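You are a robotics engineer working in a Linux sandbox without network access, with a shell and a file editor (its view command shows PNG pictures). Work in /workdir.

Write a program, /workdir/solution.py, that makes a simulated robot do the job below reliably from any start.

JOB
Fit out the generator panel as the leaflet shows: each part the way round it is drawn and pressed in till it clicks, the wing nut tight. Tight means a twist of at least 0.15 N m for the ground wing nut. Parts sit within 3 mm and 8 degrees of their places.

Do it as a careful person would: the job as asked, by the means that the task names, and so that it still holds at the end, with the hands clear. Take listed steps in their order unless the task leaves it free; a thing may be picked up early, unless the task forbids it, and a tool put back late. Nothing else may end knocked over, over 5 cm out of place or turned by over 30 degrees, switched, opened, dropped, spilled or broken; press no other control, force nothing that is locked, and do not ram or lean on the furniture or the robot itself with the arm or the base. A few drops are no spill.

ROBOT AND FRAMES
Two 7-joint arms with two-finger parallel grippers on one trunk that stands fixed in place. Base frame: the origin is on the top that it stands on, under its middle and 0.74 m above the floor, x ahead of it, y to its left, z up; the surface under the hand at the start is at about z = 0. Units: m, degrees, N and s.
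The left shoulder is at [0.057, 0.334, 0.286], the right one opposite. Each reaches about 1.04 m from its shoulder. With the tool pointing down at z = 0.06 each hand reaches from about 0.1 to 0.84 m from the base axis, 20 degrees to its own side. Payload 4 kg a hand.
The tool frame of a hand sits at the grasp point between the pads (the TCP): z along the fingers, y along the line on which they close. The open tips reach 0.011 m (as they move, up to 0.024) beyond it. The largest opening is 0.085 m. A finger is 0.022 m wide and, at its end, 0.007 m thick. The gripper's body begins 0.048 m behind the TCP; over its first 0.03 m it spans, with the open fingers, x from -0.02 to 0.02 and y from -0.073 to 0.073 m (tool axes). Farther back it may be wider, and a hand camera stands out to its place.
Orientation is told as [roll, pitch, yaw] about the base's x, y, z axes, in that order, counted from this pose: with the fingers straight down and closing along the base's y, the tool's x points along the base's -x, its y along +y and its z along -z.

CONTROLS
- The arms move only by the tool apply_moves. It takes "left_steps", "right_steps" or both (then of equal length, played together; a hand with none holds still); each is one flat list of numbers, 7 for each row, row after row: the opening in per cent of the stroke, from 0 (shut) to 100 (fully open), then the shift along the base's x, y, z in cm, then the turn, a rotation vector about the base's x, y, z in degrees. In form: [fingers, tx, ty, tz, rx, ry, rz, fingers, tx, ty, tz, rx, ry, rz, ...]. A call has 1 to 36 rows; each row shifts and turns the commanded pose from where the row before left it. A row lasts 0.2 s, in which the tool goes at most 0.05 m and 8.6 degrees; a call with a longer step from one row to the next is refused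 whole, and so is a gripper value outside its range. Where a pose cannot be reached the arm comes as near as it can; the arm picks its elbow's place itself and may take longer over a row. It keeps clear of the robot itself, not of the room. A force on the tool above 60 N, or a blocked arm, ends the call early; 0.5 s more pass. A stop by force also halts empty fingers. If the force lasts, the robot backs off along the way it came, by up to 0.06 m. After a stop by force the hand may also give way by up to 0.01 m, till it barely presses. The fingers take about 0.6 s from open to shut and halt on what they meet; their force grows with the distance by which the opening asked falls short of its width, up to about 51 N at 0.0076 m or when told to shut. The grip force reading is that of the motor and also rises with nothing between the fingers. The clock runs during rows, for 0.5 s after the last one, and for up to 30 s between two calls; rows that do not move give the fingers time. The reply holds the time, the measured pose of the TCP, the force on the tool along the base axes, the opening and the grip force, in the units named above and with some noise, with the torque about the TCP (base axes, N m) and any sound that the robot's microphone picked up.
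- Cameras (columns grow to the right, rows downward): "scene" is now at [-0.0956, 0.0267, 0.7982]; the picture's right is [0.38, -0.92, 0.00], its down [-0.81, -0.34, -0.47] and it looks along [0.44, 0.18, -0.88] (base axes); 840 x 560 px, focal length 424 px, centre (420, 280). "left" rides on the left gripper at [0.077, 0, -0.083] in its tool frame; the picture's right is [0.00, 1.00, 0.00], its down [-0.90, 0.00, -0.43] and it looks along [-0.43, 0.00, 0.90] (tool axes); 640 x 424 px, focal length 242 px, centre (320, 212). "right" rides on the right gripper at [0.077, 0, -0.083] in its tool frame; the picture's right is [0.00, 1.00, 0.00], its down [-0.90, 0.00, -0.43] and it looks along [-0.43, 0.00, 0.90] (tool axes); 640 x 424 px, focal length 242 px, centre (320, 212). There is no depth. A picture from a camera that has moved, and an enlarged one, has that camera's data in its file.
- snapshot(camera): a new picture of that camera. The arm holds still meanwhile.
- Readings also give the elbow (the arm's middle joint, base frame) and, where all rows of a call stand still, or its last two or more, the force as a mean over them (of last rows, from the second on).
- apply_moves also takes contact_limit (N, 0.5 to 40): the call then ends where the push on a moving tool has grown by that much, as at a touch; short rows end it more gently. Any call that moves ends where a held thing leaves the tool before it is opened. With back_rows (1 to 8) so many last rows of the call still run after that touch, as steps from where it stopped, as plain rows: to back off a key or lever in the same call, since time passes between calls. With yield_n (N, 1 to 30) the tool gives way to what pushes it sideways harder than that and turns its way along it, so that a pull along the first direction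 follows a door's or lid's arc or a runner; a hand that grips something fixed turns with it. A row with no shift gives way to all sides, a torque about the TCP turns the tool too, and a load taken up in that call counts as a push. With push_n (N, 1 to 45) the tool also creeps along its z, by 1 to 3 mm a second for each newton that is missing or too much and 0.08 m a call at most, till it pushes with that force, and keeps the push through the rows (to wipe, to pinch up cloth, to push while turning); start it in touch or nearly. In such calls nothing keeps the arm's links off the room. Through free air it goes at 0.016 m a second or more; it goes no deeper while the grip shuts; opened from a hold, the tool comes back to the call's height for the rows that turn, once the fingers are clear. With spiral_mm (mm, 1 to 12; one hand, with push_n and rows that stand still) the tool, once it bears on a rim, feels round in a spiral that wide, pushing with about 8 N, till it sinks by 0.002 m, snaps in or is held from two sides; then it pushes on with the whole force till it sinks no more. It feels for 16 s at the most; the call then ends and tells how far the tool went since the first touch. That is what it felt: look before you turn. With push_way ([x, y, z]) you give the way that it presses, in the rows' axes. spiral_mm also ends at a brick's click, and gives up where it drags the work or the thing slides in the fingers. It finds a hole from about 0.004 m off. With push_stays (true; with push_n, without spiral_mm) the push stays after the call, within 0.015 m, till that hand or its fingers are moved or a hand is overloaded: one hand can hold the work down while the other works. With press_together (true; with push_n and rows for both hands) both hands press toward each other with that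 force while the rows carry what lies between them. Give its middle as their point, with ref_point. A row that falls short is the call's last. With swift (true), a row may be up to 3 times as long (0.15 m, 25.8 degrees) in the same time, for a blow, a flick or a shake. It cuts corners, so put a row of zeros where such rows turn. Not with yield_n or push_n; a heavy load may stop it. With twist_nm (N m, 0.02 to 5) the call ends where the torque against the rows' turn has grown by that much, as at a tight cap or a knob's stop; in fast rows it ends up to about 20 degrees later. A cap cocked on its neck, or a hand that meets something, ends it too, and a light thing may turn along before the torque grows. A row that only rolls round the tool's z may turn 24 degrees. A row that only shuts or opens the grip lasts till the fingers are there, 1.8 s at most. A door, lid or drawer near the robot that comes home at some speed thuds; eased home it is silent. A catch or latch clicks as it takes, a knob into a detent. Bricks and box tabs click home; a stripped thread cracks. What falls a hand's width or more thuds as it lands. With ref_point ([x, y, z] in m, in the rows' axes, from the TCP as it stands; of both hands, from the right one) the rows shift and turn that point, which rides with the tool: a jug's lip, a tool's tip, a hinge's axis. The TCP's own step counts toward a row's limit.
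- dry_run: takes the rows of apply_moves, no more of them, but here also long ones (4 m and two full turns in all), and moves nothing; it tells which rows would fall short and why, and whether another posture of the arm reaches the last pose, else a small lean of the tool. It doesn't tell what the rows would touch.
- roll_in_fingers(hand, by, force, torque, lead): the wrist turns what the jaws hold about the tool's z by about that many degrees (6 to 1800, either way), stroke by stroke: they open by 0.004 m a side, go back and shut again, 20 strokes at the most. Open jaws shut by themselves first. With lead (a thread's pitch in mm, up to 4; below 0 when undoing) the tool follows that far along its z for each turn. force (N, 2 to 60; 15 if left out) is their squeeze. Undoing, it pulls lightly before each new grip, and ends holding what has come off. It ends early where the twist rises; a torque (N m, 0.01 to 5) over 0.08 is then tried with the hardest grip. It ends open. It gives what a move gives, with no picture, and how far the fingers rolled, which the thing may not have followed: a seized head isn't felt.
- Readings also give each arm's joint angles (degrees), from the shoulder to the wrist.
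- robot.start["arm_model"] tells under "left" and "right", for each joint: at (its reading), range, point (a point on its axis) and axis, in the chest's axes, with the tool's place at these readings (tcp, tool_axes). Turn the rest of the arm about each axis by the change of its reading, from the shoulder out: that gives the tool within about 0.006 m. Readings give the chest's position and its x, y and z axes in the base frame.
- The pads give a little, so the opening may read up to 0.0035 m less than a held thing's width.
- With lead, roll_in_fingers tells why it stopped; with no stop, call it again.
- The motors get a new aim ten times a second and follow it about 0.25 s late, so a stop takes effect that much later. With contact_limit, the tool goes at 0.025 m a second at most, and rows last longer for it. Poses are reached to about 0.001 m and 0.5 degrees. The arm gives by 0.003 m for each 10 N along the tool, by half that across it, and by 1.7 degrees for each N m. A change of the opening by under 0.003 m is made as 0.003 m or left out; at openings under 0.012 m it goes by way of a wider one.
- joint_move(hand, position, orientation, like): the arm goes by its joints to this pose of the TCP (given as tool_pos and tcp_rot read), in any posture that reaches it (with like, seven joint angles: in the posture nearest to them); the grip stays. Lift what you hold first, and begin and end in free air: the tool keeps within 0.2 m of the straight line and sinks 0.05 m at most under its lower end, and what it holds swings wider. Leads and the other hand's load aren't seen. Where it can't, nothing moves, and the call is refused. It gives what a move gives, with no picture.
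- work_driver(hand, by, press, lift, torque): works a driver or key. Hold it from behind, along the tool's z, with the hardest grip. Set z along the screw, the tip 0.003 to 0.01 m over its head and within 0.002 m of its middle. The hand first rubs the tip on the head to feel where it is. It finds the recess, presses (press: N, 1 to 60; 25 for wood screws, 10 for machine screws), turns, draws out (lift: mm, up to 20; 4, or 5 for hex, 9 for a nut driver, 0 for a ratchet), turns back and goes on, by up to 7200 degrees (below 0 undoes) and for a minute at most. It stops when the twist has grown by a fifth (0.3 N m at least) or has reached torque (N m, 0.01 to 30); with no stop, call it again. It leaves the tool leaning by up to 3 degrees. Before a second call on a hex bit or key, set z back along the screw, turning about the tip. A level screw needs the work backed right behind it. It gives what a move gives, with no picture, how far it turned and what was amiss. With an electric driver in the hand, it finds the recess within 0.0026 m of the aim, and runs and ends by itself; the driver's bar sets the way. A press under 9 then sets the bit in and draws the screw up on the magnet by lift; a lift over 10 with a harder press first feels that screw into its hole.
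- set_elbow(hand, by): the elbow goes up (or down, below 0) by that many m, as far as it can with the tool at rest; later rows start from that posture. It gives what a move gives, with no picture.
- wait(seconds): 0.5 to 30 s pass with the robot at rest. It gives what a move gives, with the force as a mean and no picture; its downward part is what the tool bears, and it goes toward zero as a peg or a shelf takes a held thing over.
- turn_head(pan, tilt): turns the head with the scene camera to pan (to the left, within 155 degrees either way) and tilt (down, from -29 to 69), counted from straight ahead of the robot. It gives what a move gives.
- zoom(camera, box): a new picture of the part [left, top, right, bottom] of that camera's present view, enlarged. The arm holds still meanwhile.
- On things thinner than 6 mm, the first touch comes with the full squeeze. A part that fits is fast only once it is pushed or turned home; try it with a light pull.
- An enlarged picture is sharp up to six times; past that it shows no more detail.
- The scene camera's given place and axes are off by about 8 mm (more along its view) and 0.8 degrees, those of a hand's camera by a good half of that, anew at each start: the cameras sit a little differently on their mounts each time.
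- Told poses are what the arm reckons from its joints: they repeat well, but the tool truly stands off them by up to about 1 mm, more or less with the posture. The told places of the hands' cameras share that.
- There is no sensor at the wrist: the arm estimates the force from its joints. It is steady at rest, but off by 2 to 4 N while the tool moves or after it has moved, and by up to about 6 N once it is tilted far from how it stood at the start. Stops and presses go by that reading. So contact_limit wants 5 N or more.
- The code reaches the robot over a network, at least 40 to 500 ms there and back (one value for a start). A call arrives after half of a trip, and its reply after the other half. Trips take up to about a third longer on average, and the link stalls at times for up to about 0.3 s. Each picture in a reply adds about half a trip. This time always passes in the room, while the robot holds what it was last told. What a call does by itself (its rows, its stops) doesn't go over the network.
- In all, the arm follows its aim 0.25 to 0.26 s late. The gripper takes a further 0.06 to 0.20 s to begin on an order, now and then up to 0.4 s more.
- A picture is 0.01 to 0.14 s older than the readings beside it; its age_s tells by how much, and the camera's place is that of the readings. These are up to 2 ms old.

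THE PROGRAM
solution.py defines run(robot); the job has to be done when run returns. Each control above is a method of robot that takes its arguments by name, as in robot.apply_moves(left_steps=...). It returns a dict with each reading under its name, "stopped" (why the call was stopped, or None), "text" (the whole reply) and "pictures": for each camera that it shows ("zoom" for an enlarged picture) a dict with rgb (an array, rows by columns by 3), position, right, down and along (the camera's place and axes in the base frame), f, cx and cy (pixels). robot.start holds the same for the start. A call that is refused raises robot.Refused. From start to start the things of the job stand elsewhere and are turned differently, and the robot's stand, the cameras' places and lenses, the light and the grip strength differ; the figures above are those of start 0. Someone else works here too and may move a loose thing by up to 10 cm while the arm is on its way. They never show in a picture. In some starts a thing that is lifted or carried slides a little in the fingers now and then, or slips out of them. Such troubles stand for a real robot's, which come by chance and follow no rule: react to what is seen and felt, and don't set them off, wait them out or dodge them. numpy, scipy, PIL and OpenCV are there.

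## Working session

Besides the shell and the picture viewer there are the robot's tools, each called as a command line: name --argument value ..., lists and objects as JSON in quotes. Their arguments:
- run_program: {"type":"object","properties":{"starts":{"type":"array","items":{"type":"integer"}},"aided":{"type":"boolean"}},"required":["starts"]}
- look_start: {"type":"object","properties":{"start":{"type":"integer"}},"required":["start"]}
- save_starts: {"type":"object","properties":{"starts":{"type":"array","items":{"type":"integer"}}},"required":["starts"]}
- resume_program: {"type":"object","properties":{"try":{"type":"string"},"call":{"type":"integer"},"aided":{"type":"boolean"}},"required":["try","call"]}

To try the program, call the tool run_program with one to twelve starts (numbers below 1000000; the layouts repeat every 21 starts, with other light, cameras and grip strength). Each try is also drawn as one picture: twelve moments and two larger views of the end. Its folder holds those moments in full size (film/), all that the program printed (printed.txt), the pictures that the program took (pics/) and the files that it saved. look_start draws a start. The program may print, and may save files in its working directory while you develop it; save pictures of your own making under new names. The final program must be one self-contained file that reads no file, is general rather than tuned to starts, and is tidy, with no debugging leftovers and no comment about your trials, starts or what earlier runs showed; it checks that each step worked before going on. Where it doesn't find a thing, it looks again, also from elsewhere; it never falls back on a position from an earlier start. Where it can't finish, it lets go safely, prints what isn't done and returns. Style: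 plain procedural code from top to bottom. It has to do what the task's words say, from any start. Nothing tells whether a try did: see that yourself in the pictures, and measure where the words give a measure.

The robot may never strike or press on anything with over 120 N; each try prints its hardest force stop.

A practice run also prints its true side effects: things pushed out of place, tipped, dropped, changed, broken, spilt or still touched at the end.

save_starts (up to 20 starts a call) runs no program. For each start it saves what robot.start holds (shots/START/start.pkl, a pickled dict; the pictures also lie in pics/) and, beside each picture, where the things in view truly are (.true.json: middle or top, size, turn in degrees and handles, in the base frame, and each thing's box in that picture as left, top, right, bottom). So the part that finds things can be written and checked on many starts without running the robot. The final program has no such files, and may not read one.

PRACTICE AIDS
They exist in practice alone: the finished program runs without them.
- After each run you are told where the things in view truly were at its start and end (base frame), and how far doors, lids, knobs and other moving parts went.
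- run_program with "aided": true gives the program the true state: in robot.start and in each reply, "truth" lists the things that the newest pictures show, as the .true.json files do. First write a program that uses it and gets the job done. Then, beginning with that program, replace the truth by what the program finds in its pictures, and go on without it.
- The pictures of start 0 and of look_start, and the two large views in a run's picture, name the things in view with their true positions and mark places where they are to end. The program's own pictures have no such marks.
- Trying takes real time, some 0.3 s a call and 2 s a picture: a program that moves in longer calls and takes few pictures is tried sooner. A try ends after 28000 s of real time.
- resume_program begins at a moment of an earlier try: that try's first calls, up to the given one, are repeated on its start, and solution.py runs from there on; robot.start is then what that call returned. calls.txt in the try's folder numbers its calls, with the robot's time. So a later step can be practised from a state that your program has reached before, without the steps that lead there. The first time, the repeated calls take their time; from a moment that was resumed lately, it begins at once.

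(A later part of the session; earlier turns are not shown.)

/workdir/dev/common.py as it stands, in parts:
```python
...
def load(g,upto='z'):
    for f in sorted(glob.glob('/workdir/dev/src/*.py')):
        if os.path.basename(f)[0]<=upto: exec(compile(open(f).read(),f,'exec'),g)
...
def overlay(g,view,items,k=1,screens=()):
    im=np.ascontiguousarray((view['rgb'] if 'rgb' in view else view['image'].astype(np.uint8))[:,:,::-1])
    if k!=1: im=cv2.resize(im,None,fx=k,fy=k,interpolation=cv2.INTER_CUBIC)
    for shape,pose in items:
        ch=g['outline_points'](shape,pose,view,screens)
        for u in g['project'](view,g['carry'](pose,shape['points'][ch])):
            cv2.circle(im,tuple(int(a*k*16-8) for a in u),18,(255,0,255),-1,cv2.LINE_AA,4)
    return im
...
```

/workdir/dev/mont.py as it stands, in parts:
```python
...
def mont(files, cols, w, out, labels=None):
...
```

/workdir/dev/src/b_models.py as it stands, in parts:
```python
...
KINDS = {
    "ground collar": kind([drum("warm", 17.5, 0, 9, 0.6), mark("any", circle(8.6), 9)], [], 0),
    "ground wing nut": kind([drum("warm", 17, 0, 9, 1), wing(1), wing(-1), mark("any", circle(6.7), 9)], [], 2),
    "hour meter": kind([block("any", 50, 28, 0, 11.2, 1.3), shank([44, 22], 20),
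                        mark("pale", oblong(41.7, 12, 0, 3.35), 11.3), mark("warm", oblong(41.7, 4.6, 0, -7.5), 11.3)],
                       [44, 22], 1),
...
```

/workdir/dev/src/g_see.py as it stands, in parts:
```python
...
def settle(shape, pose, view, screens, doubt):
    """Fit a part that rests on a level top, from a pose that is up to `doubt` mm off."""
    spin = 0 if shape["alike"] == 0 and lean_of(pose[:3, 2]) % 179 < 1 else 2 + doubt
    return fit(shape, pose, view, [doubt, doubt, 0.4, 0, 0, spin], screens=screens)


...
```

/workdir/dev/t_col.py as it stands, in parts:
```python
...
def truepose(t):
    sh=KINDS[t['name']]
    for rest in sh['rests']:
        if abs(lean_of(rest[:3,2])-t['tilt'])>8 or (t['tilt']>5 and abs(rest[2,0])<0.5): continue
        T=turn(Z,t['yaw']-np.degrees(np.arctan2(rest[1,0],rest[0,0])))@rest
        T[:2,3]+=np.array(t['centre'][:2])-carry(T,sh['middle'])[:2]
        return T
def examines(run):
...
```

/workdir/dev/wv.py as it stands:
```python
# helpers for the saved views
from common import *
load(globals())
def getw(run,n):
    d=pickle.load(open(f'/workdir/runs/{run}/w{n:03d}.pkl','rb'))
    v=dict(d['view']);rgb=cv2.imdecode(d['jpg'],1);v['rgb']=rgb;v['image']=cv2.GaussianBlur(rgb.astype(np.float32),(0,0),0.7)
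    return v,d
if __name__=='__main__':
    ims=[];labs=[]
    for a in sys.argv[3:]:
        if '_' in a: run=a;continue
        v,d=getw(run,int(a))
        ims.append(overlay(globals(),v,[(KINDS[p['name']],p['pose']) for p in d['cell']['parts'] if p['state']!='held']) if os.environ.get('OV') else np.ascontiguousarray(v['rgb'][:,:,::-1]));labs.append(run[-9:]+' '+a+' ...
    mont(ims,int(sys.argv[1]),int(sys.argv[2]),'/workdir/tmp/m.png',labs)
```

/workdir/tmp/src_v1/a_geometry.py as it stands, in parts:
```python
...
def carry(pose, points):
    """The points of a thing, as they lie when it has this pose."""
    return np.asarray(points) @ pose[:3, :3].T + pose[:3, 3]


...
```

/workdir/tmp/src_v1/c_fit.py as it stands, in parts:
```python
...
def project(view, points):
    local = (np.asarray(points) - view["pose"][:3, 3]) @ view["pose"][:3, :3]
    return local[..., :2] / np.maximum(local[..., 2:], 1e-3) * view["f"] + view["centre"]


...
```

```bash
cd /workdir/dev; python3 - <<'E'
import pickle,numpy as np
np.set_printoptions(precision=2,suppress=True,linewidth=200)
R=sum([pickle.load(open(f'/workdir/tmp/c{k}.pkl','rb')) for k in 'ab'],[])
R=[r for r in R if r['share']>0.7 and r['met']>0.4]
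for name in sorted({r['name'] for r in R}):
    for cam in (0,1):
        m=[r['met'] for r in R if r['name']==name and (r['cam']=='scene')==cam]
        print(name if cam==0 else '','scene' if cam else 'hand',len(m),np.percentile(m,[0,25,50,100]),end=' | ')
    print()
    for i in range(3):
        F=[(c,f) for r in R if r['name']==name for j,c,f in r['f'] if j==i]
        if not F: continue
        c=F[0][0];f=np.array([x[1] for x in F]);r_,g,b=f.T
        v={'warm':r_/b,'green':g/np.maximum(r_,b),'blue':b/r_,'dark':g,'pale':np.minimum(r_,b),'any':g}[c]
        print('      ',i,c,np.percentile(v,[0,5,50,95,100]),np.percentile(f.max(1)/f.min(1),[50,100]) if c=='dark' else '')
E
python3 - <<'E'
from t_col import *
ims=[]
for run,n in (('016_start20',43),('016_start9',13),('016_start3',34),('016_start12',29)):
  for k,v,d,place,t,none in examines(run):
    if k==n:
        sh=KINDS[t['name']];T,met=settle(sh,truepose(t),v,[],3);im=overlay(globals(),v,[(sh,T)],2);c=(project(v,carry(T,sh['middle']))*2).astype(int)
        ims.append(im[max(c[1]-160,0):c[1]+160,max(c[0]-200,0):c[0]+200]);break
mont(ims,4,400,'/workdir/tmp/m.png',list('abcd'))
E
```

```text
accessory port hand 7 [0.58 0.68 0.7  0.82] |  scene 13 [0.63 0.74 0.77 0.84] | 
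       0 any [0.7  0.73 0.82 2.02 2.35] 
       1 dark [0.24 0.25 0.29 0.36 0.36] [1.09 1.27]
       2 any [0.5  0.54 0.7  0.84 0.92] 
dust cap hand 8 [0.75 0.85 0.9  0.97] |  scene 13 [0.8  0.82 0.9  0.96] | 
       0 dark [0.28 0.33 0.37 0.42 0.42] [1.06 1.11]
       1 dark [0.18 0.18 0.18 0.18 0.18] [1.1 1.1]
engine switch hand 5 [0.76 0.77 0.8  0.91] |  scene 2 [0.41 0.41 0.41 0.42] | 
       0 dark [0.33 0.33 0.35 0.46 0.49] [1.06 1.11]
       1 dark [0.22 0.23 0.36 0.99 0.99] [1.04 1.28]
       2 warm [0.93 0.94 2.96 3.82 3.84] 
green pilot light hand 10 [0.68 0.72 0.76 0.79] |  scene 12 [0.73 0.82 0.84 0.91] | 
       0 green [1.65 1.73 1.96 2.21 2.27] 
       1 dark [0.13 0.16 0.22 0.26 0.27] [1.15 1.21]
ground collar hand 18 [0.54 0.61 0.63 0.92] |  scene 12 [0.65 0.74 0.76 0.81] | 
       0 warm [1.6  2.01 3.49 3.93 4.06] 
       1 any [0.17 0.18 0.28 0.36 0.37] 
ground wing nut hand 18 [0.59 0.68 0.71 0.81] |  scene 10 [0.63 0.71 0.77 0.8 ] | 
       0 warm [2.25 2.44 2.95 3.68 3.76] 
       1 warm [1.76 2.1  2.9  4.66 5.43] 
       2 warm [1.88 2.   3.04 5.02 5.28] 
hour meter hand 21 [0.69 0.72 0.77 0.87] |  scene 9 [0.75 0.81 0.83 0.88] | 
       0 any [0.4  0.52 0.79 0.94 0.96] 
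       1 dark [0.15 0.17 0.29 0.43 0.78] [1.07 1.22]
       2 pale [1.23 1.26 1.39 1.94 2.03] 
orange pilot light hand 14 [0.61 0.77 0.79 0.91] |  scene 10 [0.84 0.85 0.88 0.94] | 
       0 warm [2.03 2.37 4.25 5.26 5.63] 
       1 dark [0.17 0.17 0.24 0.31 0.33] [1.03 1.14]
reset breaker hand 5 [0.8  0.81 0.84 0.9 ] | Traceback (most recent call last):
  File "<stdin>", line 8, in <module>
    return _quantile_unchecked(
        a, q, axis, out, overwrite_input, method, keepdims, weights)
    return _ureduce(a,
                    func=_quantile_ureduce_func,
    ...<5 lines>...
                    overwrite_input=overwrite_input,
                    method=method)
    r = func(a, **kwargs)
    result = _quantile(arr,
                       quantiles=q,
    ...<2 lines>...
                       out=out,
                       weights=wgt)
    slices_having_nans = np.isnan(arr[-1, ...])
                                  ~~~^^^^^^^^^
IndexError: index -1 is out of bounds for axis 0 with size 0
```

View /workdir/tmp/m.png

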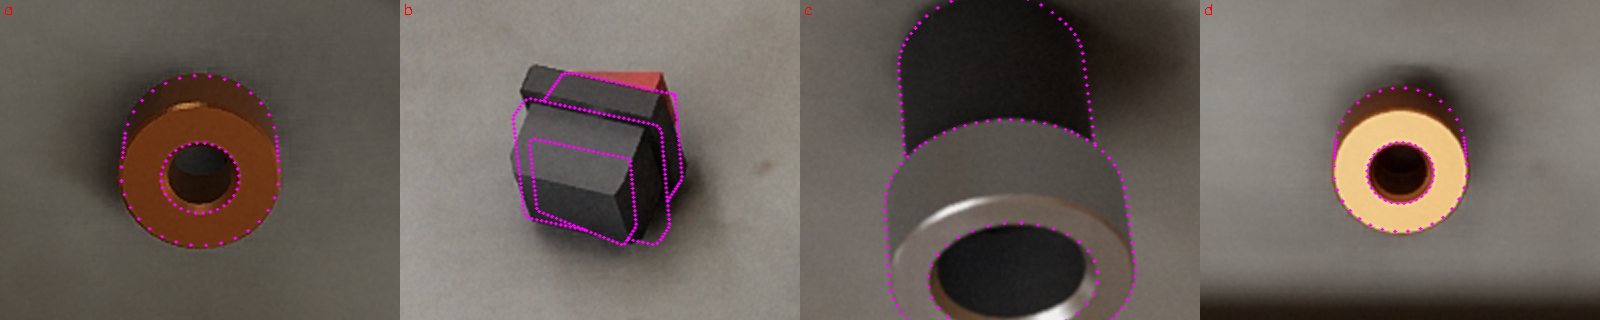

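```bash
cd /workdir; ls; wc -l dev/src/*.py dev/debug.py; cat dev/build.py; cat dev/debug.py
```

```text
dev
pics
runs
shots
solution.py
start0
tmp
  143 dev/src/a_geometry.py
  121 dev/src/b_models.py
  156 dev/src/c_fit.py
   89 dev/src/d_room.py
  115 dev/src/e_arms.py
  281 dev/src/f_plan.py
  351 dev/src/g_see.py
  184 dev/src/h_grasp.py
  318 dev/src/i_work.py
   34 dev/src/z_run.py
   71 dev/debug.py
 1863 total
import sys,glob
s=''.join(open(f).read() for f in sorted(glob.glob('/workdir/dev/src/*.py')))
if 'final' not in sys.argv: s+=open('/workdir/dev/debug.py').read()
open('/workdir/solution.py','w').write(s);compile(s,'solution.py','exec');print(s.count('\n'),'lines')


# ======== dev-only wrapper
import pickle as _pk, time as _tm, traceback as _tb
np.set_printoptions(precision=3,suppress=True,linewidth=200)
_C={'n':0,'t0':_tm.time()}
def _say(*a): print('[%6.1f]'%_C['cell']['readings']['clock'],*a,flush=True)
def _wrap(name,after=None,before=None):
    f=globals()[name]
    def g(*a,**k):
        if a and isinstance(a[0],dict) and 'robot' in a[0]: _C['cell']=a[0]
        if before: before(*a,**k)
        t=_tm.process_time();r=f(*a,**k);_C[name]=_C.get(name,0)+_tm.process_time()-t
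        try: after and after(r,*a,**k)
        except Exception as e: print('debug error',name,repr(e))
        return r
    globals()[name]=g
def _state(cell): return {k:({a:b for a,b in v.items() if a not in('pictures','arm_model')} if k=='readings' else {c:dict(w,image=np.zeros(w['image'].shape[:2]+(0,))) for c,w in v.items()} if k=='wide' else v) for k,v in cell.items() if k!='robot'}
def _look(v,cell,camera,points=None):
    _C['n']+=1
    p=cell['readings']['pictures'];p=p.get('zoom') if points is not None else p[camera]
    _pk.dump(dict(view={k:x for k,x in v.items() if k!='image'},jpg=cv2.imencode('.png',np.asarray(p['rgb']))[1],camera=camera,points=points,cell=_state(cell)),open('w%03d.pkl'%_C['n'],'wb'))
def _yaw(T): return round(float(np.degrees(np.arctan2(T[1,0],T[0,0]))),1)
def _desc(name,T):
    m=carry(T,KINDS[name]['middle']);s='%s at %s yaw %s lean %.0f'%(name,(m*1000).round(1),_yaw(T),lean_of(T[:3,2]))
    tr=[t for t in _C['cell']['readings'].get('truth',[]) or [] if isinstance(t,dict) and 'centre' in t]
    if tr:
        t=min(tr,key=lambda t:length(np.array(t['centre'])-m));s+=' | true %s d %s yaw %s tilt %s'%(t['name'],((m-t['centre'])*1000).round(1),t['yaw'],t['tilt'])
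    return s
def _ask(r,cell,control,**k):
    _C['calls']=_C.get('calls',0)+1
    if r.get('stopped') or r.get('heard'): _say('   !',control,str(r.get('stopped'))[:130],r.get('heard'))
_wrap('look',_look);_wrap('ask',_ask)
_wrap('find_work',lambda r,cell:_say('find_work',r,cell['panel'][:3,3],_yaw(cell['panel']),cell.get('wall')))
_wrap('sight_plate',lambda r,cell,camera,view=None:_say('sight w%03d'%_C['n'],camera,r,(cell['panel'][:2,3]*1000).round(1),_yaw(cell['panel']),(cell['errors'][camera]*1000).round(1)))
_wrap('recognise',lambda r,view,place,*a,**k:_say('recognise w%03d'%_C['n'],(place*1000).round(),_desc(*r) if r else None))
_wrap('swing',lambda r,cell,hand,goal:_say('   swing',hand,r,goal.round(),'dq',np.abs(joints_of(cell,hand)-goal).max().round()))
_wrap('find_route',lambda r,*a:(r is None or len(r)>1) and _say('   route',None if r is None else len(r)))
_wrap('search',lambda r,cell,names,near:_say('search',r,missing_names(cell)))
_wrap('way_costs');_wrap('fit')
def _rel(T,U):
    D=inverse(U)@T;return '%s %s'%((D[:3,3]*1000).round(1),Rotation.from_matrix(D[:3,:3]).as_rotvec(degrees=True).round(1))
def _f(cell,hand): return 'F %s gap %.1f'%(np.round(cell['readings'][hand+'_contact_force'],1),gap_of(cell,hand)*1000)
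_wrap('do_step',lambda r,cell,step:_say('STEP DONE' if r else 'STEP FAILED',step[0]),lambda cell,step:_say('=== STEP',step,'call',_C.get('calls')))
_wrap('plan_step',lambda r,cell,step,*a:_say('plan',None if r is None else '%s cost %.1f direct %s pitch %.0f'%(r['hand'],r['cost'],'push %s'%r['push'] if 'push' in r else r['stage']['last'],lean_of(-r['grasp'][:3,2]))))
_wrap('pick_up',lambda r,cell,plan:_say('pick_up',r,_f(cell,plan['hand']),'width %.1f'%(plan['width']*1000)))
_wrap('measure_in_hand',lambda r,cell,part,view:_say('in hand w%03d'%_C['n'],r,_rel(part['in_hand'],inverse(part['grasp'])),_desc(part['name'],part['pose'])))
_wrap('aim',lambda r,cell,part,goal:_say('aim',_rel(r,goal)))
_wrap('press',lambda r,cell,hand,force,rows,**k:_say('   press',force,k,'z %.1f'%(r[2,3]*1000),(r[:2,3]*1000).round(1),_f(cell,hand),cell['heard']))
_wrap('set_in',lambda r,cell,part,step,seat:_say('set_in',r,_rel(held_pose(cell,part),seat)))
_wrap('press_with_fingertips',lambda r,cell,part,b:_say('fingertips',b,cell['heard']))
_wrap('push_along',lambda r,cell,plan:_say('push_along',_desc(plan['part']['name'],plan['part']['pose'])))
_wrap('sits_right',lambda r,cell,part:_say('sits_right w%03d'%_C['n'],r,_desc(part['name'],part['pose'])))
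_wrap('twist_of',lambda r,cell,hand:_say('   twist %.3f'%r))
_wrap('tighten',lambda r,cell,part,seat:_say('tighten',r))
_wrap('set_down',lambda r,cell,part,goals:_say('set_down',r,_desc(part['name'],part['pose'])))
_wrap('put_aside',lambda r,*a:_say('put_aside'))
_wrap('forget',lambda r,cell,part:None)
_wrap('bring',lambda r,*a:r is None and _say('bring FAILED'))
#MORE
_run=run
def run(robot):
    for n in ('joint_move','apply_moves'):
        def h(f=getattr(robot,n),n=n,**k):
            try: return f(**k)
            except robot.Refused as e: _say('   REFUSED',n,e);raise
        try: setattr(robot,n,h)
        except Exception as e: print('nowrap',e)
    try: _run(robot)
    except Exception: _tb.print_exc(file=__import__('sys').stdout)
    _say('END real %.0f'%(_tm.time()-_C['t0']),{k:round(v) for k,v in _C.items() if isinstance(v,float) and k!='t0'})
```

```bash
cd /workdir; cat dev/src/a_geometry.py dev/src/b_models.py
```

```text
"""Fit out the generator panel as its leaflet shows.

The panel, the leaflet and the parts are found by laying models of their shapes over the pictures.
Each part is picked up, stood upright on the table first where need be, measured in the fingers,
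set into its place and pressed until it clicks; the wing nut is run down and tightened.

Poses are 4 x 4 matrices in the base frame, in metres.  The models are written in millimetres.
"""
import itertools

import cv2
import numpy as np
from scipy import ndimage
from scipy.optimize import least_squares
from scipy.sparse.csgraph import shortest_path
from scipy.spatial import ConvexHull
from scipy.spatial.transform import Rotation

# ---------------------------------------------------------------- geometry

MM = 0.001
X, Y, Z = np.eye(3)
inverse = np.linalg.inv


def length(v):
    return np.linalg.norm(v, axis=-1)


def unit(v):
    v = np.asarray(v, float)
    return v / np.maximum(length(v), 1e-12)[..., None]


def frame(rotation=np.eye(3), position=(0, 0, 0)):
    pose = np.eye(4)
    pose[:3, :3], pose[:3, 3] = rotation, position
    return pose


def shift(*position):
    return frame(position=position)


def turn(axis, degrees):
    return frame(Rotation.from_rotvec(unit(axis) * np.radians(degrees)).as_matrix())


def carry(pose, points):
    """The points of a thing, as they lie when it has this pose."""
    return np.asarray(points) @ pose[:3, :3].T + pose[:3, 3]


def nudged(pose, step):
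    """The pose after a shift (step[:3]) and a turn (step[3:], radians) along its own axes."""
    return pose @ frame(Rotation.from_rotvec(step[3:]).as_matrix(), step[:3])


def rotation_between(first, second):
    """The rotation vector, in degrees about the base's axes, that takes one pose to the other."""
    return Rotation.from_matrix(second[:3, :3] @ first[:3, :3].T).as_rotvec(degrees=True)


def lean_of(axis):
    """Degrees between an axis and straight up."""
    return np.degrees(np.arccos(np.clip(axis[..., 2], -1, 1)))


# ---------------------------------------------------------------- shapes

def oblong(width, depth, x=0, y=0):
    return np.array([[1, 1], [-1, 1], [-1, -1], [1, -1]]) * [width / 2, depth / 2] + [x, y]


def circle(diameter, x=0, y=0, corners=32):
    angles = (np.arange(corners) + 0.5) * 2 * np.pi / corners
    return np.c_[np.cos(angles), np.sin(angles)] * diameter / 2 + [x, y]


def layer(outline, z):
    return np.c_[outline, np.broadcast_to(z, len(outline))]


def solid(colour, *layers):
    """A convex piece: its corners, its face planes, and its edges with the normals beside them."""
    corners = np.vstack(layers) * MM
    hull = ConvexHull(corners)
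    edges = []
    for face, plane, beside in zip(hull.simplices, hull.equations, hull.neighbors):
        for k, other in enumerate(hull.equations[beside]):
            if plane[:3] @ other[:3] < 0.99999 and tuple(plane) < tuple(other):
                edges.append([*corners[np.delete(face, k)], plane[:3], other[:3], plane[:3] + other[:3]])
    return dict(colour=colour, corners=corners, edges=edges, planes=np.unique(hull.equations.round(6), axis=0))


def block(colour, width, depth, low, high, bevel):
    return solid(colour, *[layer(oblong(width - 2 * bevel, depth - 2 * bevel), z) for z in (low, high)],
                 *[layer(outline, z) for z in (low + bevel, high - bevel)
                   for outline in (oblong(width, depth - 2 * bevel), oblong(width - 2 * bevel, depth))])


def drum(colour, diameter, low, high, bevel, x=0, y=0):
    return solid(colour, *[layer(circle(diameter - 2 * bevel, x, y), z) for z in (low, high)],
                 *[layer(circle(diameter, x, y), z) for z in (low + bevel, high - bevel)])


def mark(colour, outline, z):
    """Something flat that is printed on a top face, or the mouth of a bore."""
    corners = layer(outline, z + 0.1) * MM
    return dict(colour=colour, corners=corners, planes=None,
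                edges=[[a, b, Z, -Z, np.cross(b - a, Z)] for a, b in zip(corners, np.roll(corners, -1, axis=0))])


def wrapping(corners):
    """A convex piece with few faces that encloses these points."""
    ways = [way for way in itertools.product((-1, 0, 1), repeat=3) if way[2]]
    ways = unit(np.vstack([ways, carry(turn(Z, 11.25), layer(circle(2, corners=16), 0))]))
    return dict(corners=corners, planes=np.c_[ways, -(corners @ ways.T).max(0)])


def placed(piece, pose=np.eye(4), margin=0.0):
    """A convex piece as it stands in the room, grown by the margin."""
    corners = carry(pose, piece["corners"])
    middle = (corners.min(0) + corners.max(0)) / 2
    return dict(planes=piece["planes"] @ inverse(pose) - [0, 0, 0, margin], middle=middle,
                radius=1.2 * length(corners - middle).max() + 2 * margin)


def model(pieces, spacing=1.2 * MM):
    """Gather pieces, and set points along all their edges for the pictures to be searched at."""
    rows = []
    for index, piece in enumerate(pieces):
        darker = (piece["colour"] == "dark") - (piece["colour"] == "pale")
        for a, b, first, second, outward in piece["edges"]:
            count = max(1, int(length(b - a) / spacing))
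            rows += [[*(a + (b - a) * (k + 0.5) / count), *unit(b - a), *first, *second, *unit(outward),
                      length(b - a) / count, darker, index] for k in range(count)]
    rows = np.array(rows)
    corners = np.vstack([piece["corners"] for piece in pieces])
    return dict(pieces=pieces, points=rows[:, 0:3], along=rows[:, 3:6], first=rows[:, 6:9], second=rows[:, 9:12],
                outward=rows[:, 12:15], span=rows[:, 15], darker=rows[:, 16], owner=rows[:, 17].astype(int),
                corners=corners, middle=(corners.min(0) + corners.max(0)) / 2, half=np.ptp(corners, axis=0) / 2)


# ---------------------------------------------------------------- the things of the job
# A part's origin is the middle of the face that it sits on once it is fitted, and its axes are then
# the panel's: x to the reader's right, y away from the reader, z up.

def section(size, grown=0):
    return (circle if len(size) == 1 else oblong)(*(np.array(size) + grown))


def shank(size, depth):
    """The dark body that goes through the plate, with its lead-in."""
    lead = 2.2 if len(size) == 1 else 3
    return solid("dark", layer(section(size), 1), layer(section(size), lead - depth), layer(section(size, -3), -depth))


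def near_rim(hole):
    """A hole's rim, to be looked for only on the side where the wall under it does not show."""
    piece = mark("dark", hole, -0.1)
    return dict(piece, edges=[[a, b, Z, -unit(outward) - 0.1 * Z, outward] for a, b, _, _, outward in piece["edges"]])


def curved_slot(bearing):
    angles = np.radians(bearing + np.linspace(-24.2, 24.2, 5))
    ways = np.c_[np.cos(angles), np.sin(angles)]
    return np.vstack([13.8 * ways, 10.85 * ways[::-1]])


def wing(side):
    profile = [(5.5, 2), (14, 5.7), (17, 13), (15, 17), (9, 17), (5.5, 9.3)]
    return solid("warm", *[np.array([[side * x, y, z] for x, z in profile]) for y in (-1.7, 1.7)])


def resting_poses(corners, alike):
    """The ways in which a part can lie still on a level top, upright first, each at height zero."""
    hull = ConvexHull(corners)
    centre = (corners.min(0) + corners.max(0)) / 2
    bearings = range(0, 360 // alike, 90) if alike else [0]
    poses = []
    for down in [-Z, *[turn(Z, bearing)[:3, 0] for bearing in bearings], Z]:
        facing = hull.equations[:, :3] @ down
        met = -(hull.equations[:, :3] @ centre + hull.equations[:, 3]) / np.maximum(facing, 1e-6)
        rotation = Rotation.align_vectors([-Z], [hull.equations[met.argmin(), :3]])[0].as_matrix()
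        poses.append(frame(rotation, -Z * (corners @ rotation[2]).min()))
    return poses


def kind(pieces, body, alike, knob=(0, 0)):
    """A kind of part.  Its first piece is the flange, by which it is held.

    body is the size of what goes through the plate, alike how often it looks the same in a full turn
    (0: always), knob the size of a control on it that the fingers must not press."""
    shape = model(pieces)
    flange = pieces[0]["corners"]
    return dict(shape, body=body, alike=alike, knob=np.array(knob) * MM, rests=resting_poses(shape["corners"], alike),
                hull=wrapping(shape["corners"]), width=np.ptp(flange, axis=0)[:2], height=flange[:, 2].max(),
                depth=-shape["corners"][:, 2].min())


def pilot_light(colour):
    return kind([drum(colour, 22, 0, 13, 1), shank([16], 12)], [16], 0)


KINDS = {
    "ground collar": kind([drum("warm", 17.5, 0, 9, 0.6), mark("any", circle(8.6), 9)], [], 0),
    "ground wing nut": kind([drum("warm", 17, 0, 9, 1), wing(1), wing(-1), mark("any", circle(6.7), 9)], [], 2),
    "hour meter": kind([block("any", 50, 28, 0, 11.2, 1.3), shank([44, 22], 20),
                        mark("pale", oblong(41.7, 12, 0, 3.35), 11.3), mark("warm", oblong(41.7, 4.6, 0, -7.5), 11.3)],
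                       [44, 22], 1),
    "volt meter": kind([block("dark", 48, 48, 0, 11.2, 1.25), shank([42, 42], 23.8),
                        mark("pale", oblong(40.2, 29.6, 0, 5.25), 11.2)], [42, 42], 1),
    "engine switch": kind([block("dark", 28, 34, 0, 9, 1.25), shank([22, 28], 18),
                           solid("warm", layer(oblong(18, 24), 9), layer(oblong(18, 24), [17, 17, 11, 11]))],
                          [22, 28], 1, knob=(18, 24)),
    "green pilot light": pilot_light("green"),
    "orange pilot light": pilot_light("warm"),
    "square outlet": kind([block("pale", 40, 40, 0, 11.2, 1.25), shank([34, 34], 21.7),
                           mark("dark", oblong(2.7, 10.4, -6.4, 4.3), 11.2), mark("dark", oblong(2.7, 8.5, 6.4, 4.3), 11.2),
                           mark("dark", circle(7.6, 0, -7.85), 11.2)], [34, 34], 1),
    "reset breaker": kind([block("dark", 22, 34, 0, 11, 1.3), shank([16, 28], 18), drum("pale", 11, 9, 17, 1.2)],
                          [16, 28], 2, knob=(11, 11)),
    "round outlet": kind([drum("blue", 50, 0, 12.3, 1.2), shank([44], 24.9), mark("pale", circle(40.8), 12.3),
                          *[mark("dark", curved_slot(bearing), 12.3) for bearing in (90, 210, 330)]], [44], 3),
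    "accessory port": kind([drum("any", 31, 0, 11, 0.5), shank([25], 22), mark("any", circle(21.4), 10.9)], [25], 0),
    "dust cap": kind([drum("dark", 27, 0, 10, 0.8), shank([18], 8)], [], 0),
}

COLLAR, NUT = "ground collar", "ground wing nut"

# The leaflet's steps in their order: the part, and its seat from the middle of the plate's top (mm).
STEPS = [
    ("ground collar", (153.8, 36, 3)),
    ("ground wing nut", (153.8, 36, 12)),
    ("hour meter", (-20, 36, 0)),
    ("volt meter", (-95, 36, 0)),
    ("engine switch", (-160, 36, 0)),
    ("green pilot light", (42, 36, 0)),
    ("orange pilot light", (89, 36, 0)),
    ("square outlet", (-155, -36, 0)),
    ("square outlet", (-90, -36, 0)),
    ("reset breaker", (-35, -36, 0)),
    ("reset breaker", (89, -36, 0)),
    ("round outlet", (27, -36, 0)),
    ("accessory port", (148, -36, 0)),
    ("dust cap", (148, -36, 11)),
]
PLATE_HEIGHT, STUD_HEIGHT, THREAD_PITCH = 42 * MM, 23 * MM, 1.25 * MM

HOLES = [section(KINDS[name]["body"], 0.8) + seat[:2] for name, seat in STEPS if KINDS[name]["body"]]
PLATE = model([mark("any", oblong(380, 160), -0.1), *[mark("dark", hole, -0.1) for hole in HOLES]], 2.5 * MM)
RIMS = model([near_rim(hole) for hole in HOLES])
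FIXTURE = [solid("any", *[layer(oblong(400, 170), z) for z in (-42, -4)], layer(oblong(380, 160), 0)),
           solid("any", *[layer(oblong(430, 170), z) for z in (-42, -35)]),
           solid("any", *[layer(oblong(420, 94), z) for z in (-42, -28)]),
           drum("any", 7, 0, 23, 1, *STEPS[0][1][:2])]

# The leaflet is a card that stands like a tent; its origin is the middle of its foot.
LEAFLET = solid("pale", *[np.array([[x, 0, 0], [x, 146, 263], [x, 195, 0]]) for x in (-210, 210)])
LEAFLET_CORNERS = np.array([[210, 0, 0], [210, 146, 263], [-210, 146, 263], [-210, 0, 0]]) * MM
LEAFLET_FACE = model([dict(colour="pale", corners=LEAFLET_CORNERS, planes=None,
                           edges=[[a, b, -Y, Y, (a + b) / 2 - LEAFLET_CORNERS.mean(0)]
                                  for a, b in zip(LEAFLET_CORNERS, np.roll(LEAFLET_CORNERS, -1, axis=0))])], 5 * MM)
```

```bash
cd /workdir; cat dev/src/g_see.py
```

```text
# ---------------------------------------------------------------- finding the parts

def look(cell, camera, points=None):
    """A new view from a camera, enlarged round the points if any are given."""
    errors = cell["errors"][camera]
    if points is None:
        cell["wide"][camera] = view_of(ask(cell, "snapshot", camera=camera)["pictures"][camera], errors)
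        return cell["wide"][camera]
    wide = cell["wide"][camera]
    told = wide["told"] if camera == "scene" else tool_of(cell, camera) @ CAMERA_MOUNT
    size = np.array(wide["image"].shape[1::-1])
    pixels = np.clip(project(dict(wide, pose=nudged(told, errors)), points), 0, size)
    half = size / 2 * np.clip((np.ptp(pixels, axis=0) / size).max(), 1 / 6, 0.95)
    middle = np.clip((pixels.min(0) + pixels.max(0)) / 2, half, size - half)
    box = np.round([*(middle - half), *(middle + half)]).astype(int).tolist()
    return view_of(ask(cell, "zoom", camera=camera, box=box)["pictures"]["zoom"], errors)


def around(point, reach):
    return point + reach * np.vstack([np.eye(3), -np.eye(3)])


def finger_pieces(tool, gap, margin):
    inner, tip = gap / 2 / MM, tip_reach(gap) / MM
    pieces = [solid("dark", *[layer(oblong(40, 80), z) for z in (-47, -95)])]
    for side in (1, -1):
        pieces += [solid("dark", *[layer(oblong(22, 7, 0, side * (inner + 3.5)), z) for z in (tip, tip - 38)]),
                   solid("dark", *[layer(oblong(16, 7, 0, side * (inner + 10.5)), z) for z in (tip - 6, tip - 38)]),
                   solid("dark", layer(oblong(28, 32, 0, side * (inner + 16)), tip - 38),
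                         layer(oblong(39, 60, 0, side * 45), -75))]
    return [placed(piece, tool, margin) for piece in pieces]


def screens_for(cell, camera, margin, without=None):
    """All that is known to stand in a camera's view."""
    screens = [*furniture(cell, margin / 2), *part_pieces(cell, margin, without)]
    for hand, arm in cell["arms"].items():
        links = arm_pieces(arm, joints_of(cell, hand), 2 * margin)
        screens += [column(arm, margin), *links[:2]]
        if hand == camera:
            screens += finger_pieces(tool_of(cell, hand), gap_of(cell, hand), margin / 2)
        else:
            screens += [links[2], hand_piece(tool_of(cell, hand), 2 * margin)]
    eye = cell["wide"]["scene"]["pose"][:3, 3] if camera == "scene" else (tool_of(cell, camera) @ CAMERA_MOUNT)[:3, 3]
    return [screen for screen in screens if (screen["planes"] @ [*eye, 1]).max() > 0.01]


def screens_over_plate(cell, camera, without=None):
    """The same for a look at the plate, which does not screen what is on it."""
    inside = [*carry(cell["panel"], [0, 0, -38 * MM]), 1]
    return [screen for screen in screens_for(cell, camera, 1.5 * MM, without) if (screen["planes"] @ inside).max() > 0]


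def on_work_top(cell, points):
    """Which points lie over the stretch of table on which parts are looked for."""
    x, y = np.moveaxis(carry(inverse(cell["panel"]), points)[..., :2], -1, 0)
    return (np.abs(x) < 0.68) & (y > -0.37) & (y < cell["wall"] - np.where(np.abs(x) < 0.52, 0.04, 0.2))


def gradients(image):
    """The picture's slopes to the right and downward, evened out between its light and dark places."""
    scale = 4 * np.sqrt(image.mean(2, keepdims=True) + 20)
    return [cv2.Sobel(image, cv2.CV_32F, *order) / scale for order in ((1, 0), (0, 1))]


def strange_places(cell, view, screens):
    """Places on the table that show edges all round which belong to nothing known, the plainest first."""
    right, down = gradients(view["image"])
    terms = np.stack([(right * right).sum(2), (down * down).sum(2), (right * down).sum(2)], -1)
    power = terms[..., 0] + terms[..., 1]
    rows, columns = np.nonzero(power > 1.5)
    points = point_under(view, np.c_[columns, rows] + 0.5, 12 * MM)
    keep = on_work_top(cell, points) & (pixel_size(view, points) < 3.5 * MM)
    keep[keep] = ~screened(screens, view["pose"][:3, 3], point_under(view, np.c_[columns, rows][keep] + 0.5, 0))
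    terms = (terms / (power[..., None] + 6))[rows[keep], columns[keep]] * pixel_size(view, points[keep])[:, None] / 3
    step = 4 * MM
    grid = level_grid(cell["panel"][:3, 3], 0.9, step, 12 * MM)
    sums = np.zeros(grid.shape)
    np.add.at(sums, tuple(np.round((points[keep] - grid[0, 0])[:, 1::-1] / step).astype(int).T), terms)
    xx, yy, xy = np.moveaxis(cv2.GaussianBlur(sums, (0, 0), 4) * 2 * np.pi * 4 ** 2, -1, 0)
    all_round = (xx + yy) / 2 - np.hypot((xx - yy) / 2, xy)
    peaks = (all_round > 9 * MM) & (all_round == ndimage.maximum_filter(all_round, 9))
    return grid[peaks][np.argsort(-all_round[peaks])]


def colours_agree(shape, pose, view, screens):
    """Whether each piece that shows has its own colour just inside its outline."""
    chosen = outline_points(shape, pose, view, screens)
    pixels, across = edge_profiles(shape, pose, view, chosen, 1)[:2]
    inward = 1.2 * MM / pixel_size(view, pose[:3, 3])
    inside = sample(view["image"], (pixels - inward * across)[None])[0] + 8
    ground = view["image"][::4, ::4].reshape(-1, 3) + 8
    greyest = np.ptp(ground, axis=1) / ground.max(1) < 0.25
    grey = np.median(ground[greyest], axis=0) if greyest.mean() > 0.1 else np.full(3, ground.mean())
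    for index, piece in enumerate(shape["pieces"]):
        own = shape["owner"][chosen] == index
        if shape["span"][chosen][own].sum() < 25 * MM:
            continue
        red, green, blue = np.percentile(inside[own] / grey, 70 if piece["colour"] == "pale" else 50, axis=0)
        if not {"warm": red > 1.6 * blue, "green": green > 1.25 * max(red, blue), "blue": blue > 1.4 * red,
                "dark": green < 0.8 and max(red, green, blue) < 2 * min(red, green, blue),
                "pale": min(red, blue) > 0.6, "any": True}[piece["colour"]]:
            return False
    return True


def settle(shape, pose, view, screens, doubt):
    """Fit a part that rests on a level top, from a pose that is up to `doubt` mm off."""
    spin = 0 if shape["alike"] == 0 and lean_of(pose[:3, 2]) % 179 < 1 else 2 + doubt
    return fit(shape, pose, view, [doubt, doubt, 0.4, 0, 0, spin], screens=screens)


def shown_share(shape, pose, view, screens):
    """How much of a model's outline lies in the picture and is not screened."""
    unbounded = dict(view, centre=view["centre"] + 5000, image=np.empty((10000, 10000, 0)))
    shown, whole = outline_points(shape, pose, view, screens), outline_points(shape, pose, unbounded)
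    return seen_spans(shape, pose, view, shown).sum() / max(seen_spans(shape, pose, view, whole).sum(), 1 * MM)


def recognise(view, place, names, screens, floor=0.0):
    """Which kind of part lies near this place, and how: its name and pose, or None."""
    scale = min(pixel_size(view, place) / MM, 1)
    right, down = gradients(cv2.resize(view["image"], None, fx=scale, fy=scale, interpolation=cv2.INTER_AREA))
    total, reach = (right ** 2 + down ** 2).sum(2) + 1e-6, 30
    maps = []
    for angle in np.arange(12) * np.pi / 12:
        power = ((right * np.float32(np.cos(angle)) + down * np.float32(np.sin(angle))) ** 2).sum(2)
        clear = cv2.dilate(power / (power + 3) * (power / total) ** 6, np.ones((3, 3)))
        maps.append(np.pad(cv2.GaussianBlur(clear, (0, 0), 0.8) - 0.45, reach))
    windows = np.lib.stride_tricks.sliding_window_view(np.array(maps), (2 * reach + 1,) * 2, axis=(1, 2))
    guesses = []
    for name in names:
        shape = KINDS[name]
        for rest in shape["rests"]:
            alike = shape["alike"] if lean_of(rest[:3, 2]) % 179 < 1 else 1
            matches = []
            for yaw in np.arange(0, 360 / alike, 10) if alike else [0]:
                pose = turn(Z, yaw) @ rest
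                pose[:3, 3] += [*(place - carry(pose, shape["middle"]))[:2], floor]
                chosen = outline_points(shape, pose, view)[::2]
                points = carry(pose, shape["points"][chosen])
                pixels = project(view, points)
                along = project(view, points + 0.1 * MM * shape["along"][chosen] @ pose[:3, :3].T) - pixels
                bins = np.round(np.arctan2(along[:, 0], -along[:, 1]) * 12 / np.pi).astype(int) % 12
                columns, rows = (pixels * scale).astype(int).T
                match = np.tensordot(np.float32(seen_spans(shape, pose, view, chosen)), windows[bins, rows, columns], 1)
                offset = (np.array(np.unravel_index(match.argmax(), match.shape))[::-1] - reach) / scale
                middle = carry(pose, shape["middle"])
                moved = point_under(view, project(view, middle) + offset, middle[2]) - middle
                matches.append((match.max(), name, shift(*moved) @ pose))
            guesses += sorted(matches, key=lambda guess: -guess[0])[:2]
    best, found = 0, None
    for _, name, pose in sorted(guesses, key=lambda guess: -guess[0])[:14]:
        pose, met = settle(KINDS[name], pose, view, screens, 1.5)
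        shown = seen_spans(KINDS[name], pose, view, outline_points(KINDS[name], pose, view, screens)).sum()
        worth = shown * (met - 0.45)
        if worth > best and met > 0.58 and shown_share(KINDS[name], pose, view, screens) > 0.6 \
                and colours_agree(KINDS[name], pose, view, screens):
            best, found = worth, (name, pose)
    return found


def middle_of(part):
    return carry(part["pose"], KINDS[part["name"]]["middle"])


def loose_parts(cell, name=None):
    return [part for part in cell["parts"] if part["state"] == "loose" and name in (None, part["name"])]


def missing_names(cell):
    """The kinds of which fewer are known than the leaflet lists."""
    return [name for name in KINDS
            if sum(part["name"] == name for part in cell["parts"]) < sum(step[0] == name for step in STEPS)]


def forget(cell, part):
    part["state"] = "gone"
    cell["last seen"][part["name"]] = middle_of(part)
    cell["parts"] = [other for other in cell["parts"] if other is not part]


def examine(cell, camera, place, names):
    """Look closely at a place.  Note and return the part that lies there, if it is of one of these kinds."""
    def distance(part):
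        return length((middle_of(part) - place)[:2])
    known = min([part for part in loose_parts(cell) if distance(part) < 0.04], key=distance, default=None)
    found = recognise(look(cell, camera, around(place, 0.06)), place, names, screens_for(cell, camera, 1 * MM, known))
    if found is None:
        return None
    part = dict(name=found[0], pose=found[1], state="loose")
    place = middle_of(part)
    for other in loose_parts(cell):
        if distance(other) < 0.015:
            forget(cell, other)
    if part["name"] not in missing_names(cell):
        forget(cell, min(loose_parts(cell, part["name"]), key=distance))
    cell["parts"].append(part)
    return part


def scan(cell, camera, view, near=None):
    """Examine whatever this view shows that is not accounted for."""
    tried = []
    for _ in range(24):
        margin = (7 if camera == "scene" else 5) * MM
        places = [place for place in strange_places(cell, view, screens_for(cell, camera, margin))
                  if all(length(place - other) > 0.03 for other in tried)
                  and (near is None or length((place - near)[:2]) < 0.16)]
        names = sorted({*missing_names(cell), *[part["name"] for part in loose_parts(cell)]})
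        if not places or not names or (near is None and not missing_names(cell)):
            return
        tried.append(places[0])
        examine(cell, camera, places[0], names)


def review(cell, hand, part):
    """Look again, from close by, at a part and at what lies round it.  Returns the part as now seen, or None."""
    place = middle_of(part)
    view = look(cell, hand)
    for other in loose_parts(cell):
        shape, screens = KINDS[other["name"]], screens_for(cell, hand, 1 * MM, other)
        if 0 < length(middle_of(other) - place) < 0.12 and shown_share(shape, other["pose"], view, screens) > 0.8:
            pose, met = settle(shape, other["pose"], view, screens, 3)
            if met > 0.6:
                other["pose"] = pose
    forget(cell, part)
    part = examine(cell, hand, place, [part["name"]])
    scan(cell, hand, view, place)
    return part


def lookouts(target, distances):
    """Tool poses from which the hand's camera has the target a little above the middle of its picture."""
    poses = []
    for lean, bearings in ((0, [0]), (20, range(0, 360, 45)), (40, range(0, 360, 45))):
        for bearing, yaw, distance in itertools.product(bearings, range(0, 360, 45), distances):
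            tool = turn(Z, bearing) @ turn(Y, lean) @ turn(Z, yaw) @ frame(POINTING_DOWN)
            sight = carry(CAMERA_MOUNT, unit([0, -0.3, 1]) * distance)
            poses.append(shift(*(target - carry(tool, sight))) @ tool)
    return np.array(poses)


def go_and_look_at(cell, target, hands, distances, extra_cost=None):
    """Bring a hand's camera to where it has a clear view of the target.  Returns that hand, or None."""
    tools = lookouts(target, distances)
    eyes = (tools @ CAMERA_MOUNT)[:, :3, 3]
    standing = [*furniture(cell, 1 * MM), *[column(arm, 15 * MM) for arm in cell["arms"].values()]]
    blocked = np.array([screened(standing, eye, target[None] + [0, 0, 5 * MM])[0] for eye in eyes])
    options = []
    for hand in hands:
        costs, joints = way_costs(cell, hand, [tools], hand_balls(WIDEST) + [0, 0, 0, 0.02],
                                  barriers_for(cell, hand, headroom=70 * MM))
        costs += np.where(blocked, np.inf, lean_of(unit(eyes - target)) / 25 + 5 * length(eyes - target))
        costs += np.abs(joints - joints_of(cell, hand)).max(1) / 150 + (extra_cost(tools) if extra_cost else 0)
        options += [(costs[k], hand, tools[k], joints[k]) for k in np.argsort(costs)[:3] if np.isfinite(costs[k])]
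    for _, hand, tool, joints in sorted(options, key=lambda option: option[0]):
        if travel(cell, hand, tool, joints):
            return hand
    return None


def search(cell, names, near):
    """Look over the table, with the head and then with the hands, until none of these kinds is missing."""
    unseen = level_grid(cell["panel"][:3, 3], 0.8, 0.02, 15 * MM).reshape(-1, 3)
    unseen = unseen[on_work_top(cell, unseen)]
    unseen = unseen[gaps_to(screens_for(cell, "scene", 0), np.c_[unseen, np.full(len(unseen), 0.01)][:, None]).min(0) > 0]
    worth = np.exp(-(length((unseen - near)[:, :2]) / 0.3) ** 2)
    for hand in HANDS:
        if length(tool_of(cell, hand)[:3, 3] - near) < 0.13:
            scan(cell, hand, look(cell, hand), near)
    for attempt in range(14):
        if not set(names) & set(missing_names(cell)):
            return True
        if attempt == 0:
            camera = "scene"
            for hand in HANDS:
                park(cell, hand)
        else:
            density = np.exp(-(length(unseen[:, None] - unseen) / 0.08) ** 2) @ worth
            target = unseen[(density * np.sqrt(worth)).argmax()]
            worth[length(unseen - target) < 0.04] *= 0.3
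            camera = go_and_look_at(cell, target, HANDS, (0.26, 0.34))
            if camera is None:
                continue
        view = look(cell, camera)
        scan(cell, camera, view)
        clear = ~screened(screens_for(cell, camera, 15 * MM), view["pose"][:3, 3], unseen)
        worth[in_picture(view, unseen, 15) & clear & (pixel_size(view, unseen) < 3 * MM)] *= 0.05
    return not set(names) & set(missing_names(cell))


# ---------------------------------------------------------------- the first look round

def survey_room(cell, view):
    """Note the leaflet and the wall as this view of the head shows them.  Tells whether it shows both."""
    leaflet, met = find_leaflet(view, cell["panel"])
    wall = find_wall(view, cell["panel"], leaflet)
    if met < 0.45 or wall is None:
        return False
    cell.update(leaflet=leaflet, wall=wall)
    return True


def find_work(cell):
    """Find the panel, the leaflet and the wall with the head, turning it if need be."""
    pan = cell["readings"]["head pan, tilt"][0]
    view = cell["wide"]["scene"]
    for turned in (0, -35, 35, -70, 70, -110, 110):
        if turned:
            ask(cell, "turn_head", pan=float(np.clip(pan + turned, -150, 150)), tilt=58)
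            view = look(cell, "scene")
        cell["panel"], met = find_panel(view)
        if met > 0.55 and survey_room(cell, view):
            return sight_plate(cell, "scene", view)
    return False


def sight_plate(cell, camera, view=None):
    """Measure the plate in a view, and improve what is known of it and of the cameras."""
    view = view or look(cell, camera, carry(cell["panel"], layer(oblong(430, 210), 0) * MM))
    screens = screens_over_plate(cell, camera)
    starts = [fit(shape, cell["panel"], view, [12, 12, 8, 1, 1, 1.5], screens=screens)[0] for shape in (PLATE, RIMS)]
    pose, met = max([fit(RIMS, start, view, [2, 2, 4, 1.5, 1.5, 0.5], screens=screens) for start in starts],
                    key=lambda found: found[1])
    points = RIMS["points"][outline_points(RIMS, pose, view, screens)]
    if met < 0.7 or len(points) < 120:
        return False
    points = points[::len(points) // 12]
    cell["sightings"] = [sighting for sighting in cell["sightings"] if not sighting[0] == camera == "scene"]
    cell["sightings"].append((camera, view["told"], points, unit(carry(inverse(view["pose"]) @ pose, points))))
    panel, cell["errors"] = adjust_cameras(cell["sightings"], cell["panel"])
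    cell.update(leaflet=panel @ inverse(cell["panel"]) @ cell["leaflet"], panel=panel)
    return True


def calibrate(cell, hand):
    """Look at the plate with a hand's camera, turned a different way each time.  Tells whether that worked."""
    taken, good = [], 0

    def likeness(tools):
        return sum(6 * np.maximum(tools[:, :3, 0] @ earlier[:3, 0] + 0.3, 0) ** 2 for earlier in taken)
    for _ in range(6):
        if go_and_look_at(cell, cell["panel"][:3, 3], [hand], (0.26, 0.32, 0.42), likeness):
            taken.append(tool_of(cell, hand))
            good += sight_plate(cell, hand)
        if good == 3:
            return True
    return good >= 2
```

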